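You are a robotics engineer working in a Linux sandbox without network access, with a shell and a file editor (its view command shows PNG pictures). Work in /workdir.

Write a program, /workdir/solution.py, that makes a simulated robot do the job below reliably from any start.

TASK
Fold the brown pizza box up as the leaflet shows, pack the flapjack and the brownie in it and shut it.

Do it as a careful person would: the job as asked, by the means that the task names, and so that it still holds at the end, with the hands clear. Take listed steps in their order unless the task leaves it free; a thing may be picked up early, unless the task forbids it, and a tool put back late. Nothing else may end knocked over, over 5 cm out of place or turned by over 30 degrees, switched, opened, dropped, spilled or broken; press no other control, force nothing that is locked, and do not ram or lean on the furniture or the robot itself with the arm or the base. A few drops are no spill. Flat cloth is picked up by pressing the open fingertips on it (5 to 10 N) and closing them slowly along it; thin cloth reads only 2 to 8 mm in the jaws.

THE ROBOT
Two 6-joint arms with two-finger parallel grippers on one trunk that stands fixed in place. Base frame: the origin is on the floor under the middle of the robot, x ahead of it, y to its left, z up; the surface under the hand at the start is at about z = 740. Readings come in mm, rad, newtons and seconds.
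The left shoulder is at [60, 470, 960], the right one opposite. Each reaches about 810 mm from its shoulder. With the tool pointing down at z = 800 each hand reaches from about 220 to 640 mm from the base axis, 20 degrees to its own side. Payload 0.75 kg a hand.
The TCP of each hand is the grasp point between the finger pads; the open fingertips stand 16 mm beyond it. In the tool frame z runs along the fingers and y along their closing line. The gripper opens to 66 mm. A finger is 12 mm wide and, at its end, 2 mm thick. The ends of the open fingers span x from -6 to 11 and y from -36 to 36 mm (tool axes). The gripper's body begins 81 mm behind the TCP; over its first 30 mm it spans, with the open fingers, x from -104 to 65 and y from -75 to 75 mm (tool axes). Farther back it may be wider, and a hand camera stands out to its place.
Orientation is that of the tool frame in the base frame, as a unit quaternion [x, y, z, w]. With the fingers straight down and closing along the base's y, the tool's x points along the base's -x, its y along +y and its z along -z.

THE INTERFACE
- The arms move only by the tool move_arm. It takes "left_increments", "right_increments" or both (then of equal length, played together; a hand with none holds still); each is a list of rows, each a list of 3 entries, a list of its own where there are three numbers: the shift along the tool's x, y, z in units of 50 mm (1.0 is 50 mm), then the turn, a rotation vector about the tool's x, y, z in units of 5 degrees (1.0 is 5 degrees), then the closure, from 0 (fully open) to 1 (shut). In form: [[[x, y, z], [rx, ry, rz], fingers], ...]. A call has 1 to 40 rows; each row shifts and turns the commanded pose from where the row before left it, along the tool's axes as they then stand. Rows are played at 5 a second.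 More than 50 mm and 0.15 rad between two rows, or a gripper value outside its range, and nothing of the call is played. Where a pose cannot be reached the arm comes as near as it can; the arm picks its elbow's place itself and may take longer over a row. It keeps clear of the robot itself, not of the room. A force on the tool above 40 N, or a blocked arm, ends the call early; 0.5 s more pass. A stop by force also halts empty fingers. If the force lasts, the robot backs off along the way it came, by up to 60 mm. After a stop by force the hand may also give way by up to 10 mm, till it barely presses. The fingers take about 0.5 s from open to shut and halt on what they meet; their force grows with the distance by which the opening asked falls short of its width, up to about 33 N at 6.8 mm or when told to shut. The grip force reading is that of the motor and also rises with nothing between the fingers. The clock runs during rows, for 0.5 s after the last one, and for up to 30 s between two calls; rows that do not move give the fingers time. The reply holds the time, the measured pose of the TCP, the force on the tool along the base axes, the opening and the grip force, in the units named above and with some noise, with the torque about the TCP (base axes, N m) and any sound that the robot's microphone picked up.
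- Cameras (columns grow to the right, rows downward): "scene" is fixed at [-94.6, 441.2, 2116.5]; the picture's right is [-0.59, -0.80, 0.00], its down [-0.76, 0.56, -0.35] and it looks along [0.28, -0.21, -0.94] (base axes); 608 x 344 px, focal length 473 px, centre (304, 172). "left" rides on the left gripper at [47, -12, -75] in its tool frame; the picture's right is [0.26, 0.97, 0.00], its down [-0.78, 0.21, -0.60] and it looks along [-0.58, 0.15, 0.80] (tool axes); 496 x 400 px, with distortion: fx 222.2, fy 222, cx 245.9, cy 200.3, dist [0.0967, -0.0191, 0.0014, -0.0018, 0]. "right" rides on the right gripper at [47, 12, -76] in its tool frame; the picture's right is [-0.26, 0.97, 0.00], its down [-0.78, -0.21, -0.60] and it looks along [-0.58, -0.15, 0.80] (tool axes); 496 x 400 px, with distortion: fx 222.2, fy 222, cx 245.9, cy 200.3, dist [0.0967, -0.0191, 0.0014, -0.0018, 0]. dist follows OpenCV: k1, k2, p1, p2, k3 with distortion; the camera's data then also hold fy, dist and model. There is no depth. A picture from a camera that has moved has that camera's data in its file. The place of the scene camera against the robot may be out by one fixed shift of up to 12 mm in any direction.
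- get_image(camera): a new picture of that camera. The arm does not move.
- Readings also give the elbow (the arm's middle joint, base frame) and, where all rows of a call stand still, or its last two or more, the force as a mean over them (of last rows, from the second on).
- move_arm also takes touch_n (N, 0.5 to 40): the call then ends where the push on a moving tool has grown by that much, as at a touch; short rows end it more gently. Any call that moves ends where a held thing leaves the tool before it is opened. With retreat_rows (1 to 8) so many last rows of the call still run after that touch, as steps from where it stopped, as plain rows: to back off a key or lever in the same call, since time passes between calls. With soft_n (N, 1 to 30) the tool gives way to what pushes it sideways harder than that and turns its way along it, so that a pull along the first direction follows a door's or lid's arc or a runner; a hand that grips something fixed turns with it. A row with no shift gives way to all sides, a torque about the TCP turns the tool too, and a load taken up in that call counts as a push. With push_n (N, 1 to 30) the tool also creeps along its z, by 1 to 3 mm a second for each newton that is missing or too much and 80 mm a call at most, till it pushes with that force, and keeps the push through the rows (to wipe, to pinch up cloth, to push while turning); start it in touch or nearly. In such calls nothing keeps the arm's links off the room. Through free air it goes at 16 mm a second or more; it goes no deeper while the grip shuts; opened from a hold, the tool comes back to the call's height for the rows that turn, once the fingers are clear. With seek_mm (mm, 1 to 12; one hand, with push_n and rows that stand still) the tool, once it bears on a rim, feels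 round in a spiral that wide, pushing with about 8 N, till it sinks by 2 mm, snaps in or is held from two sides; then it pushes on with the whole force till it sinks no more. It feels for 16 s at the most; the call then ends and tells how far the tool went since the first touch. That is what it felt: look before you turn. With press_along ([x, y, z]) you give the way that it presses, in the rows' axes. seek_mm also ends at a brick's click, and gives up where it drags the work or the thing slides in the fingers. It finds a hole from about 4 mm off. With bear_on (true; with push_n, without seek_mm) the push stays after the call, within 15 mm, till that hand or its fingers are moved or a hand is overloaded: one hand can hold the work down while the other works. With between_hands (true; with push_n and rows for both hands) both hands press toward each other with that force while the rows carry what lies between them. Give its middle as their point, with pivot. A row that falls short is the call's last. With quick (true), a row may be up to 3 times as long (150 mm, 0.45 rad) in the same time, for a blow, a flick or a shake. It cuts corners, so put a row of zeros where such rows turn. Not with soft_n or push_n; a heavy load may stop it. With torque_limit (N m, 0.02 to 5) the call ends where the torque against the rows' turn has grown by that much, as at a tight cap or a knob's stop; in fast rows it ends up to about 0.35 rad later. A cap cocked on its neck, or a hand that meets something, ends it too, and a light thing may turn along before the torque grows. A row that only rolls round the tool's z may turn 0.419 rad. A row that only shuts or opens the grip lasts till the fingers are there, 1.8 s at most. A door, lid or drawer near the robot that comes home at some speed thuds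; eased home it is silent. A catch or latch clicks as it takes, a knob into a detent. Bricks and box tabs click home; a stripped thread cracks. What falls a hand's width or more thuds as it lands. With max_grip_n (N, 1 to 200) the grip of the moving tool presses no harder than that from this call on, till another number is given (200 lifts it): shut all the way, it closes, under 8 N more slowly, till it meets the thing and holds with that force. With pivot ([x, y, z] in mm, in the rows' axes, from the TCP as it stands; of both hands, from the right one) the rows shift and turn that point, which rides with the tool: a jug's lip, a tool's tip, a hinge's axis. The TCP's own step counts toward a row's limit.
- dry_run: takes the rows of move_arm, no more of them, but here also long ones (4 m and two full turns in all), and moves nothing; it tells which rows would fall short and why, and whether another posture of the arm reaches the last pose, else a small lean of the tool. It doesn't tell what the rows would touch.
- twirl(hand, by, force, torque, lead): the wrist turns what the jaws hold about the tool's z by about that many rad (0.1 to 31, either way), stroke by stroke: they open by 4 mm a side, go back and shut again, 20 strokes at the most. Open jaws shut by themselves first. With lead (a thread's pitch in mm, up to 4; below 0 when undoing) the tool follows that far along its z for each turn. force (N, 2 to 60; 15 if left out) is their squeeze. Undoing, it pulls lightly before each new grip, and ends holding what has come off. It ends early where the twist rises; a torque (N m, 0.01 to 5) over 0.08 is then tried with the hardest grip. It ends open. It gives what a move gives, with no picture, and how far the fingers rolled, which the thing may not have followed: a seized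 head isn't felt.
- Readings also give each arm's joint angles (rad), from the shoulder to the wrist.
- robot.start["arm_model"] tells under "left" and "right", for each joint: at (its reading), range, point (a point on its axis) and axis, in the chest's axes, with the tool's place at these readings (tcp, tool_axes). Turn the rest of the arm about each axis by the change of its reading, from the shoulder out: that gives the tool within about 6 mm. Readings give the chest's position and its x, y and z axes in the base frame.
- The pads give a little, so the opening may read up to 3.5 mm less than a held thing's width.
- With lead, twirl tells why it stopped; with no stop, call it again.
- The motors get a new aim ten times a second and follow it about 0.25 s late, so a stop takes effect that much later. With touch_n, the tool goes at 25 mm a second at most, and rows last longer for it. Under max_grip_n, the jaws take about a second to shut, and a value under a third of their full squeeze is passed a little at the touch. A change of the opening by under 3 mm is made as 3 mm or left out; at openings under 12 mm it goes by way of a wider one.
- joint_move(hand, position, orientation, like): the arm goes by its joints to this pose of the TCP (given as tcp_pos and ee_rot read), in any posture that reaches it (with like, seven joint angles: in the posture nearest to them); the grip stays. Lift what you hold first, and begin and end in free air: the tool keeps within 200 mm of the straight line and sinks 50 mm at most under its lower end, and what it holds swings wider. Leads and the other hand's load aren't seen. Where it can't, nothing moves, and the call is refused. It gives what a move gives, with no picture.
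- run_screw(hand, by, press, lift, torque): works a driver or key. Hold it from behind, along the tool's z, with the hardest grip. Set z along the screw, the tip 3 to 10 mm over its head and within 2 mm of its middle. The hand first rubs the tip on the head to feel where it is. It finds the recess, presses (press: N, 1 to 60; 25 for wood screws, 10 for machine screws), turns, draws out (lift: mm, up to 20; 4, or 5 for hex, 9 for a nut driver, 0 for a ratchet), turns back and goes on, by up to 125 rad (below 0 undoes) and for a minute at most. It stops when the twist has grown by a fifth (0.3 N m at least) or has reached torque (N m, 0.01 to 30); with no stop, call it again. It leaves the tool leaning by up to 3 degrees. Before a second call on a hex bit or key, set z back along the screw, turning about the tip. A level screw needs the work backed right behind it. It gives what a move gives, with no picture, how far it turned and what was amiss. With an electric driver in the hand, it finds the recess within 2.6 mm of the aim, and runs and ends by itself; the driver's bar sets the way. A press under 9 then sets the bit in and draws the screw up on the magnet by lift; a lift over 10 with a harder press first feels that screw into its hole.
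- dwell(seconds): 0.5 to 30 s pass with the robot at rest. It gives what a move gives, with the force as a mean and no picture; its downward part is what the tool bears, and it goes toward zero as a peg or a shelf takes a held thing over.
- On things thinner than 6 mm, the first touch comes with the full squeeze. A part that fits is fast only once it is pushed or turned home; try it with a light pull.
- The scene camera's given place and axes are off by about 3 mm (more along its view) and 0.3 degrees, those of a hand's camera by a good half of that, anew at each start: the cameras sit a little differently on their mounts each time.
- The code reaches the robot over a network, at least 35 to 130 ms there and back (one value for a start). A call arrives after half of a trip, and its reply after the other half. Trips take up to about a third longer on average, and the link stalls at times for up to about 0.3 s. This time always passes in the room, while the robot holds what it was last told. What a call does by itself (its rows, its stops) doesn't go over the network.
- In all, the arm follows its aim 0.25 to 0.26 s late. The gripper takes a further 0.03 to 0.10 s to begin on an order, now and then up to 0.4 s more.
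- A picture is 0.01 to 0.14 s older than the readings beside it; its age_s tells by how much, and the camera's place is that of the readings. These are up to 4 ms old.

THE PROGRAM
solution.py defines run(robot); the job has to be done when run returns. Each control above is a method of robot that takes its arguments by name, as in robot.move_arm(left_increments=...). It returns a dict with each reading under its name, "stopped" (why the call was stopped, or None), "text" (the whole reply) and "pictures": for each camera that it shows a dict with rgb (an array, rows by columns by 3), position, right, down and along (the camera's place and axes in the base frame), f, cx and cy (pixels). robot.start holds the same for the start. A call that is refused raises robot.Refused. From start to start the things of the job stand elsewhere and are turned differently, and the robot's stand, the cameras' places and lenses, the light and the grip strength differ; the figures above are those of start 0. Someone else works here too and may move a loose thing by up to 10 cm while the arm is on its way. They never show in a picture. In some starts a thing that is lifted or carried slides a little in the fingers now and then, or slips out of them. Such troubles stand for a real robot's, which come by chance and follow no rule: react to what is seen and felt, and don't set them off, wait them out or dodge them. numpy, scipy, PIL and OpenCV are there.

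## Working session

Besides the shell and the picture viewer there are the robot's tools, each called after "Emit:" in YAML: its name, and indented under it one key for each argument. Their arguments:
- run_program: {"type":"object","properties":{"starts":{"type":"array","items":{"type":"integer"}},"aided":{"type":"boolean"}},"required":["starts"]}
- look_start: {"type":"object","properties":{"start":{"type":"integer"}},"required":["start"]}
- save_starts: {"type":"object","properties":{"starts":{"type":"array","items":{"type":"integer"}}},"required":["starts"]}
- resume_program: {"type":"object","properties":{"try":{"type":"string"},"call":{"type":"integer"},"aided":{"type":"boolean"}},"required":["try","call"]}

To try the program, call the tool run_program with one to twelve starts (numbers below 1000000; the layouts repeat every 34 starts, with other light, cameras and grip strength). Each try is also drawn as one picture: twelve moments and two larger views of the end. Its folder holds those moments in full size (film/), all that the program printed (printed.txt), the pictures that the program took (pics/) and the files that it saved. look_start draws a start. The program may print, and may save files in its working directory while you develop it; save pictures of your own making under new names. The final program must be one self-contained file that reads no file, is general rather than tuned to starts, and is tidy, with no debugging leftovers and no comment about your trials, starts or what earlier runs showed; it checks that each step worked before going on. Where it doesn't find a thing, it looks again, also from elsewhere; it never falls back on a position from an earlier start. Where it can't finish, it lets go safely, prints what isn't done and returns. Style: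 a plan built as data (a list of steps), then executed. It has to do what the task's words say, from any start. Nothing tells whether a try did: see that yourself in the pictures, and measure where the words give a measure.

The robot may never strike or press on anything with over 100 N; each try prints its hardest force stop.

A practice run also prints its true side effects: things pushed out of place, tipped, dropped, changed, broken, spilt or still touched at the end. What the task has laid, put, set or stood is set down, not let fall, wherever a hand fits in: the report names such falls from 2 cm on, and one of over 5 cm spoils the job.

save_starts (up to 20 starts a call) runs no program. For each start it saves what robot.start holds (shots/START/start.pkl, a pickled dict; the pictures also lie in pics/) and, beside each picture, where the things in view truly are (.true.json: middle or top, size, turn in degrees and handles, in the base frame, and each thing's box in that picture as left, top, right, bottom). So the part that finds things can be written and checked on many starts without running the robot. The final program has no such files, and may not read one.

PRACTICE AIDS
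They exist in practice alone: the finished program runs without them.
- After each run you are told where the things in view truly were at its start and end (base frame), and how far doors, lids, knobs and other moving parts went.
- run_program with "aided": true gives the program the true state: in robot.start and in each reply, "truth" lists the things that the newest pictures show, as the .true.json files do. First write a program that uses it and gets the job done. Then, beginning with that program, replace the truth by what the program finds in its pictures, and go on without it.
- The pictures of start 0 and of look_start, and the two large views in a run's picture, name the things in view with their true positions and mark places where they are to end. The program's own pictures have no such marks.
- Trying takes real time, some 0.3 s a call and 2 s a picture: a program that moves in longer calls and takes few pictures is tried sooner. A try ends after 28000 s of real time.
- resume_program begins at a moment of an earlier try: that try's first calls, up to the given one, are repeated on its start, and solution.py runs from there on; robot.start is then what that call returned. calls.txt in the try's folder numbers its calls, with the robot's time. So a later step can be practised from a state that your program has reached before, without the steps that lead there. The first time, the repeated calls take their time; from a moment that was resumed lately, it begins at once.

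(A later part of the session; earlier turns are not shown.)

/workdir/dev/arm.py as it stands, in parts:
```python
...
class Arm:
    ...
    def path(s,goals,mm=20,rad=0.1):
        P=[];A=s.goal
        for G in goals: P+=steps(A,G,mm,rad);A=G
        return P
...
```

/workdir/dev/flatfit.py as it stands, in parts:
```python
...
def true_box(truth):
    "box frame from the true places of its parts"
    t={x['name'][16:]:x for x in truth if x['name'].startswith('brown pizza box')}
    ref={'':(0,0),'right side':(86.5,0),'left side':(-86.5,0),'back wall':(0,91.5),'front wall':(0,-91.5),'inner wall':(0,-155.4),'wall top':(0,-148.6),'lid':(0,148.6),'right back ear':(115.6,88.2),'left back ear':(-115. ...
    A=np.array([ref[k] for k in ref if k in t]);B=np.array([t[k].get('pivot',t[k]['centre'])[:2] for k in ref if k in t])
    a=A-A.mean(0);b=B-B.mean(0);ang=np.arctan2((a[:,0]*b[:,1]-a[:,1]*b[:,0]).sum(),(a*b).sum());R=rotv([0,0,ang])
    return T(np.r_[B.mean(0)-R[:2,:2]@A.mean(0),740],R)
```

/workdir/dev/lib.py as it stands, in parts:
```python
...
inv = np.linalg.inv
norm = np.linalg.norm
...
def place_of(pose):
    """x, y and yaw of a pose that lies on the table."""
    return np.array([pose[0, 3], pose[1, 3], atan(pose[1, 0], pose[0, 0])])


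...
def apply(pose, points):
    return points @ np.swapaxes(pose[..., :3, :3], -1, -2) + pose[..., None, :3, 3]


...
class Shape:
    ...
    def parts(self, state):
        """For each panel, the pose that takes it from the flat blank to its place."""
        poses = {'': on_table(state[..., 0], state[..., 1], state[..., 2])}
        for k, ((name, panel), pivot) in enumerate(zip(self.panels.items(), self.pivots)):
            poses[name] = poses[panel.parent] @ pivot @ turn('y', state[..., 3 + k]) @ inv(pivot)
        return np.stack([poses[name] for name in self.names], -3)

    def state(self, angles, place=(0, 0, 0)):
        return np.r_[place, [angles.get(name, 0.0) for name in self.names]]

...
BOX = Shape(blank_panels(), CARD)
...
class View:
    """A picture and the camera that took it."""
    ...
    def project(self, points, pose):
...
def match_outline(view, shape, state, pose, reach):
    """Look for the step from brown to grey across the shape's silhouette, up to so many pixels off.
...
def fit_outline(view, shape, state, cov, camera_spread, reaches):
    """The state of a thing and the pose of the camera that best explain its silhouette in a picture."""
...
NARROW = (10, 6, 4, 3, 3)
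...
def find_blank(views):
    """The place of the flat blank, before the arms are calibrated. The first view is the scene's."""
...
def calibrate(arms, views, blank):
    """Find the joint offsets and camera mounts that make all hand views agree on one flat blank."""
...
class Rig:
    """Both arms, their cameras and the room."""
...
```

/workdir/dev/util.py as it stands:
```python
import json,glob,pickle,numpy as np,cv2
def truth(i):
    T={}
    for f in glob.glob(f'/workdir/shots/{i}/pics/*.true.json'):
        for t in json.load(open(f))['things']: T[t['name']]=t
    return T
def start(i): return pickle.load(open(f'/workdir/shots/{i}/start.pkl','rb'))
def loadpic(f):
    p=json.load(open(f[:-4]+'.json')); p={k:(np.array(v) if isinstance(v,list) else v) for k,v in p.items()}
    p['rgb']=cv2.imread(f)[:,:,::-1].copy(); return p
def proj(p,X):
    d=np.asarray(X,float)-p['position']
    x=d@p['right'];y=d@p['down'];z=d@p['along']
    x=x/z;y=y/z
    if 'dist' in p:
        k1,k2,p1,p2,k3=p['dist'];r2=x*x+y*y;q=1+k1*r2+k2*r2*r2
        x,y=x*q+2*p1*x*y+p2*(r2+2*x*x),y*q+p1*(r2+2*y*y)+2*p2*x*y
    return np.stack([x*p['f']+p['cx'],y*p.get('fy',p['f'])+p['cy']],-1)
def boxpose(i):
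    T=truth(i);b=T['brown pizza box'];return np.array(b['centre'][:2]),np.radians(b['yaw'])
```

Emit:
run_program:
  starts: [24,7]

```text
start 24: the program ran to its end; ended at 83 s after 33 calls; force stops 0; side effects: none; picture: runs/045_start24/film.png
truly, at the start (base frame, mm): brown pizza box middle [468.0, 274.0, 741.0], turned 10.0 degrees; flapjack middle [387.0, -24.0, 748.0], turned 71.0 degrees; brown pizza box inside top [468.0, 276.0, 743.0], turned 10.0 degrees; brownie middle [613.0, -176.0, 748.0], turned 118.0 degrees; brown pizza box left side middle [355.0, 254.0, 741.0], turned to 0.0 degrees (shut 90.0, open 0.0); brown pizza box left back ear middle [334.0, 369.0, 741.0], turned to 0.0 degrees (shut 90.0, open 0.0); brown pizza box left front ear middle [376.0, 138.0, 741.0], turned to -0.0 degrees (shut 90.0, open 0.0); brown pizza box back wall middle [447.0, 392.0, 741.0], turned to -0.0 degrees (shut 90.0, open 0.0); brown pizza box front wall middle [490.0, 156.0, 741.0], turned to -0.0 degrees (shut 90.0, open 0.0); brown pizza box left lid wing middle [323.0, 490.0, 741.0], turned to 0.0 degrees (shut 90.0, open 0.0); brown pizza box inner wall middle [501.0, 93.0, 741.0], turned to -0.0 degrees (shut 90.0, open 0.0); brown pizza box wall top middle [496.0, 124.0, 741.0], turned to -0.0 degrees (shut 90.0, open 0.0); brown pizza box lid middle [426.0, 506.0, 741.0], turned to 0.0 degrees (shut 90.0, open 0.0); brown pizza box right side middle [582.0, 295.0, 741.0], turned to -0.0 degrees (shut 90.0, open 0.0); brown pizza box right back ear middle [561.0, 410.0, 741.0], turned to 0.0 degrees (shut 90.0, open 0.0); brown pizza box right front ear middle [603.0, 179.0, 741.0], turned to -0.0 degrees (shut 90.0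, open 0.0)
truly, at the end (base frame, mm): brown pizza box middle [468.0, 274.0, 741.0], turned 10.0 degrees; flapjack middle [387.0, -24.0, 748.0], turned 71.0 degrees; brown pizza box inside top [468.0, 276.0, 743.0], turned 10.0 degrees; brownie middle [613.0, -176.0, 748.0], turned 118.0 degrees; brown pizza box left back ear middle [334.0, 369.0, 741.0], turned to 0.0 degrees (shut 90.0, open 0.0)
truly, parts that move: brown pizza box left side turns from 90 (shut) to 0 (open) degrees: 0 at the start, 0 to 0 on the way, 0 at the end; brown pizza box left back ear turns from 90 (shut) to 0 (open) degrees: 0 at the start, 0 to 0 on the way, 0 at the end; brown pizza box left front ear turns from 90 (shut) to 0 (open) degrees: -0 at the start, -0 to -0 on the way, -0 at the end; brown pizza box back wall turns from 90 (shut) to 0 (open) degrees: -0 at the start, -0 to -0 on the way, -0 at the end; brown pizza box front wall turns from 90 (shut) to 0 (open) degrees: -0 at the start, -0 to -0 on the way, -0 at the end; brown pizza box left lid wing turns from 90 (shut) to 0 (open) degrees: 0 at the start, 0 to 0 on the way, 0 at the end; brown pizza box inner wall turns from 90 (shut) to 0 (open) degrees: -0 at the start, -0 to -0 on the way, -0 at the end; brown pizza box wall top turns from 90 (shut) to 0 (open) degrees: -0 at the start, -0 to -0 on the way, -0 at the end
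left 380 128
[-1.5 -0.2 -2.1 -0.3 -0.6  0. ]
[-1.   1.1  1.2  0.3 -0.3 -0. ]
[ 0.6 -0.6 -1.6 -0.7 -0.1  0.1]
[-1.9 -0.  -2.   0.3 -0.2 -0.3]
[-0.6 -0.9  0.  -0.3 -0.1 -0.1]
[-1.1  1.6  1.9 -0.2 -0.2  0.1]
right 630 59
[-3.1  1.6 -1.2  0.2 -0.5 -0. ]
[-0.6 -0.9 -1.9 -0.   0.6  0.5]
[-0.   1.9 -1.7 -0.9 -0.3 -0.7]
[ 2.5  2.2  1.1 -0.3  0.3  0.1]
[-0.8  1.1  0.1  0.2 -0.   0.1]
[ 0.4 -2.9 -3.3  0.7 -0.1  0. ]

start 7: the program ran to its end; ended at 91 s after 33 calls; force stops 0; side effects: none; picture: runs/045_start7/film.png
truly, at the start (base frame, mm): brown pizza box middle [288.0, 333.0, 741.0], turned 76.0 degrees; flapjack middle [506.0, -31.0, 748.0], turned -117.0 degrees; brown pizza box inside top [286.0, 333.0, 743.0], turned 76.0 degrees; brownie middle [658.0, 119.0, 748.0], turned -102.0 degrees; brown pizza box right side middle [316.0, 445.0, 741.0], turned to -0.0 degrees (shut 90.0, open 0.0); leaflet middle [513.0, 584.0, 873.0], turned -45.0 degrees; brown pizza box right front ear middle [430.0, 416.0, 741.0], turned to -0.0 degrees (shut 90.0, open 0.0); brown pizza box right back ear middle [201.0, 473.0, 741.0], turned to 0.0 degrees (shut 90.0, open 0.0); brown pizza box front wall middle [404.0, 304.0, 741.0], turned to -0.0 degrees (shut 90.0, open 0.0); brown pizza box back wall middle [171.0, 362.0, 741.0], turned to -0.0 degrees (shut 90.0, open 0.0); brown pizza box wall top middle [435.0, 296.0, 741.0], turned to -0.0 degrees (shut 90.0, open 0.0); brown pizza box inner wall middle [466.0, 289.0, 741.0], turned to -0.0 degrees (shut 90.0, open 0.0); brown pizza box left side middle [260.0, 221.0, 741.0], turned to 0.0 degrees (shut 90.0, open 0.0); brown pizza box left front ear middle [374.0, 193.0, 741.0], turned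 to -0.0 degrees (shut 90.0, open 0.0); brown pizza box left back ear middle [146.0, 250.0, 741.0], turned to 0.0 degrees (shut 90.0, open 0.0)
truly, at the end (base frame, mm): brown pizza box middle [288.0, 333.0, 741.0], turned 76.0 degrees; flapjack middle [506.0, -31.0, 748.0], turned -117.0 degrees; brown pizza box inside top [286.0, 333.0, 743.0], turned 76.0 degrees; brownie middle [658.0, 119.0, 748.0], turned -102.0 degrees; leaflet middle [513.0, 584.0, 873.0], turned -45.0 degrees; brown pizza box right front ear middle [430.0, 416.0, 741.0], turned to -0.0 degrees (shut 90.0, open 0.0)
truly, parts that move: brown pizza box right side turns from 90 (shut) to 0 (open) degrees: -0 at the start, -0 to -0 on the way, -0 at the end; brown pizza box right front ear turns from 90 (shut) to 0 (open) degrees: -0 at the start, -0 to -0 on the way, -0 at the end; brown pizza box right back ear turns from 90 (shut) to 0 (open) degrees: 0 at the start, 0 to 0 on the way, 0 at the end; brown pizza box front wall turns from 90 (shut) to 0 (open) degrees: -0 at the start, -0 to -0 on the way, -0 at the end; brown pizza box back wall turns from 90 (shut) to 0 (open) degrees: -0 at the start, -0 to -0 on the way, -0 at the end; brown pizza box wall top turns from 90 (shut) to 0 (open) degrees: -0 at the start, -0 to -0 on the way, -0 at the end; brown pizza box inner wall turns from 90 (shut) to 0 (open) degrees: -0 at the start, -0 to -0 on the way, -0 at the end; brown pizza box left side turns from 90 (shut) to 0 (open) degrees: 0 at the start, 0 to 0 on the way, 0 at the end
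left 380 179
[-4.5 -0.5  1.5 -0.1 -0.3 -0.2]
[-1.5  0.6 -0.4 -0.3 -0.2 -0. ]
[ 1.5  2.1 -2.9  0.5  0.  -0.2]
[ 1.4  1.   1.9  0.4 -0.2  0.5]
[-0.4  1.1 -0.9 -0.5  0.   0.1]
[ 1.7 -2.4  0.3  0.5 -0.1  0. ]
right 630 62
[ 1.9  5.7  2.4  0.4 -0.3 -0.5]
[-0.4  4.9 -0.7 -0.2  0.1 -0.1]
[ 6.5  0.9 -7.5  0.5  1.   0.3]
[-2.2 -6.9  2.8  0.7 -0.4  0.5]
[ 0.2 -2.2 -1.9  0.6 -0.2  0.1]
[ 1.7 -1.4  0.4  0.5 -0.4 -0.4]
```

```bash
cd /workdir; cat runs/045_start*/printed.txt
```

```text
left 380 128
[-1.5 -0.2 -2.1 -0.3 -0.6  0. ]
[-1.   1.1  1.2  0.3 -0.3 -0. ]
[ 0.6 -0.6 -1.6 -0.7 -0.1  0.1]
[-1.9 -0.  -2.   0.3 -0.2 -0.3]
[-0.6 -0.9  0.  -0.3 -0.1 -0.1]
[-1.1  1.6  1.9 -0.2 -0.2  0.1]
right 630 59
[-3.1  1.6 -1.2  0.2 -0.5 -0. ]
[-0.6 -0.9 -1.9 -0.   0.6  0.5]
[-0.   1.9 -1.7 -0.9 -0.3 -0.7]
[ 2.5  2.2  1.1 -0.3  0.3  0.1]
[-0.8  1.1  0.1  0.2 -0.   0.1]
[ 0.4 -2.9 -3.3  0.7 -0.1  0. ]
left 380 179
[-4.5 -0.5  1.5 -0.1 -0.3 -0.2]
[-1.5  0.6 -0.4 -0.3 -0.2 -0. ]
[ 1.5  2.1 -2.9  0.5  0.  -0.2]
[ 1.4  1.   1.9  0.4 -0.2  0.5]
[-0.4  1.1 -0.9 -0.5  0.   0.1]
[ 1.7 -2.4  0.3  0.5 -0.1  0. ]
right 630 62
[ 1.9  5.7  2.4  0.4 -0.3 -0.5]
[-0.4  4.9 -0.7 -0.2  0.1 -0.1]
[ 6.5  0.9 -7.5  0.5  1.   0.3]
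[-2.2 -6.9  2.8  0.7 -0.4  0.5]
[ 0.2 -2.2 -1.9  0.6 -0.2  0.1]
[ 1.7 -1.4  0.4  0.5 -0.4 -0.4]
```

```bash
cd /workdir; cat > dev/off.py <<'E'
"""offline helpers"""
import sys,time,pickle,glob,json;sys.path.insert(0,'/workdir/dev')
import util,flatfit
from lib import *
np.set_printoptions(precision=1,suppress=True,linewidth=200)
class R: pass
def true_place(i): return place_of(flatfit.true_box(list(util.truth(i%34).values())))
def load(run):
    r=R();r.start=pickle.load(open(run+'/start.pkl','rb'));rig=Rig(r);arms={a.name:a for a in rig.arms}
    return rig,[View(p,arms.get(n)) for p,n,q in pickle.load(open(run+'/views.pkl','rb'))]
def overlay(view,shape,state,pose=None,s=1):
    pose=view.pose if pose is None else pose
    im=cv2.resize(view.rgb.astype(np.uint8)[:,:,::-1],None,fx=s,fy=s,interpolation=cv2.INTER_CUBIC)
    pts,owner,out,tg=match_outline(view,shape,state,pose,3)
    u=view.project(apply(shape.parts(state)[owner],pts[:,None])[:,0],pose)
    for p,t in zip(u,tg):
        ok=np.isfinite(t[0]) and norm(t-p)<1.3
        cv2.circle(im,(int((p[0]+.5)*s),int((p[1]+.5)*s)),1 if s>1 else 0,(0,255,0) if ok else (0,0,255),-1)
    return im
def mont(ims,cols,out='/tmp/m.png'):
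    H=max(i.shape[0] for i in ims);W=max(i.shape[1] for i in ims);M=np.zeros((-(-len(ims)//cols)*H,cols*W,3),np.uint8)
    for k,im in enumerate(ims): M[k//cols*H:k//cols*H+im.shape[0],k%cols*W:k%cols*W+im.shape[1]]=im
    cv2.imwrite(out,M)
E
cat > /tmp/a.py <<'E'
from off import *
for run in sys.argv[1:]:
    i=int(run.split('start')[1]);rig,views=load(run)
    t0=time.time();h,b=find_blank(views[:3]);hv=[v for v in views if v.arm]
    n=calibrate(rig.arms,hv,b);res,sights,spread=calibrate.debug
    cov=inv(res.jac.T@res.jac);sd=np.sqrt(np.diag(cov))
    print(i,n,'t',round(time.time()-t0,1),'cost',round(res.cost),'box err',b.state[:3]-true_place(i),'sd',sd[24:])
    for k,a in enumerate(rig.arms):
        print('  ',res.x[12*k:12*k+12],'sd',sd[12*k:12*k+12])
    print('  ',[f.hits for f in (fit_outline(v,BOX,b.state,b.cov,[1.5]*3+[.3]*3,NARROW) for v in hv)])
    mont([overlay(v,BOX,b.state) for v in hv[2:]],4,f'/tmp/m{i}.png')
E
PYTHONPATH=dev python3 /tmp/a.py runs/045_start24 runs/045_start7
```

```text
Traceback (most recent call last):
  File "/tmp/a.py", line 1, in <module>
    from off import *
  File "/workdir/dev/off.py", line 3, in <module>
    import util,flatfit
  File "/workdir/dev/util.py", line 1, in <module>
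    import json,glob,pickle,numpy as np,cv2
ModuleNotFoundError: No module named 'cv2'
```

View /tmp/m7.png

```text
The path /tmp/m7.png does not exist. Please provide a valid path.
```

```bash
cd /workdir; cat > py <<'E'
#!/bin/bash
cd /workdir; PYTHONPATH=/workdir/dev:$PYTHONPATH exec python3 "$@"
E
chmod +x py; ./py /tmp/a.py runs/045_start24 runs/045_start7
```

```text
24 [7, 7] t 5.5 cost 19 box err [ 4.2  0.7 -0.5] sd [0.7 0.9 0.1]
   [-0.8  0.2 -0.3  1.3 -0.9 -2.4 -0.2  0.7 -4.9 -0.   0.1  0.1] sd [0.1 0.2 0.2 0.1 0.1 0.3 0.6 0.6 0.7 0.1 0.1 0.2]
   [-1.2 -0.3  0.1  2.5  0.6 -2.3  0.4  0.7  0.1 -0.3  0.1  0. ] sd [0.1 0.2 0.2 0.  0.1 0.2 0.6 0.7 1.  0.1 0.1 0.2]
   [265, 96, 237, 266, 236, 295, 295, 246, 298, 325, 307, 303, 309, 306]
7 [7, 6] t 5.0 cost 35 box err [-1.9 -2.2 -0.4] sd [0.9 1.2 0.2]
   [-0.9 -0.6  0.5  1.8  0.4 -4.7 -1.   1.9 -3.3  0.1  0.1  0. ] sd [0.3 0.2 0.2 0.1 0.2 0.3 0.8 1.  1.  0.1 0.1 0.2]
   [ 0.1  0.7 -0.3 -2.3  3.5 -1.9 -0.3 -0.5  1.  -0.1  0.1  0.1] sd [0.1 0.2 0.2 0.1 0.1 0.3 1.  1.  2.  0.1 0.1 0.2]
   [73, 0, 146, 150, 135, 139, 158, 160, 171, 171, 172, 157, 168, 159]
```

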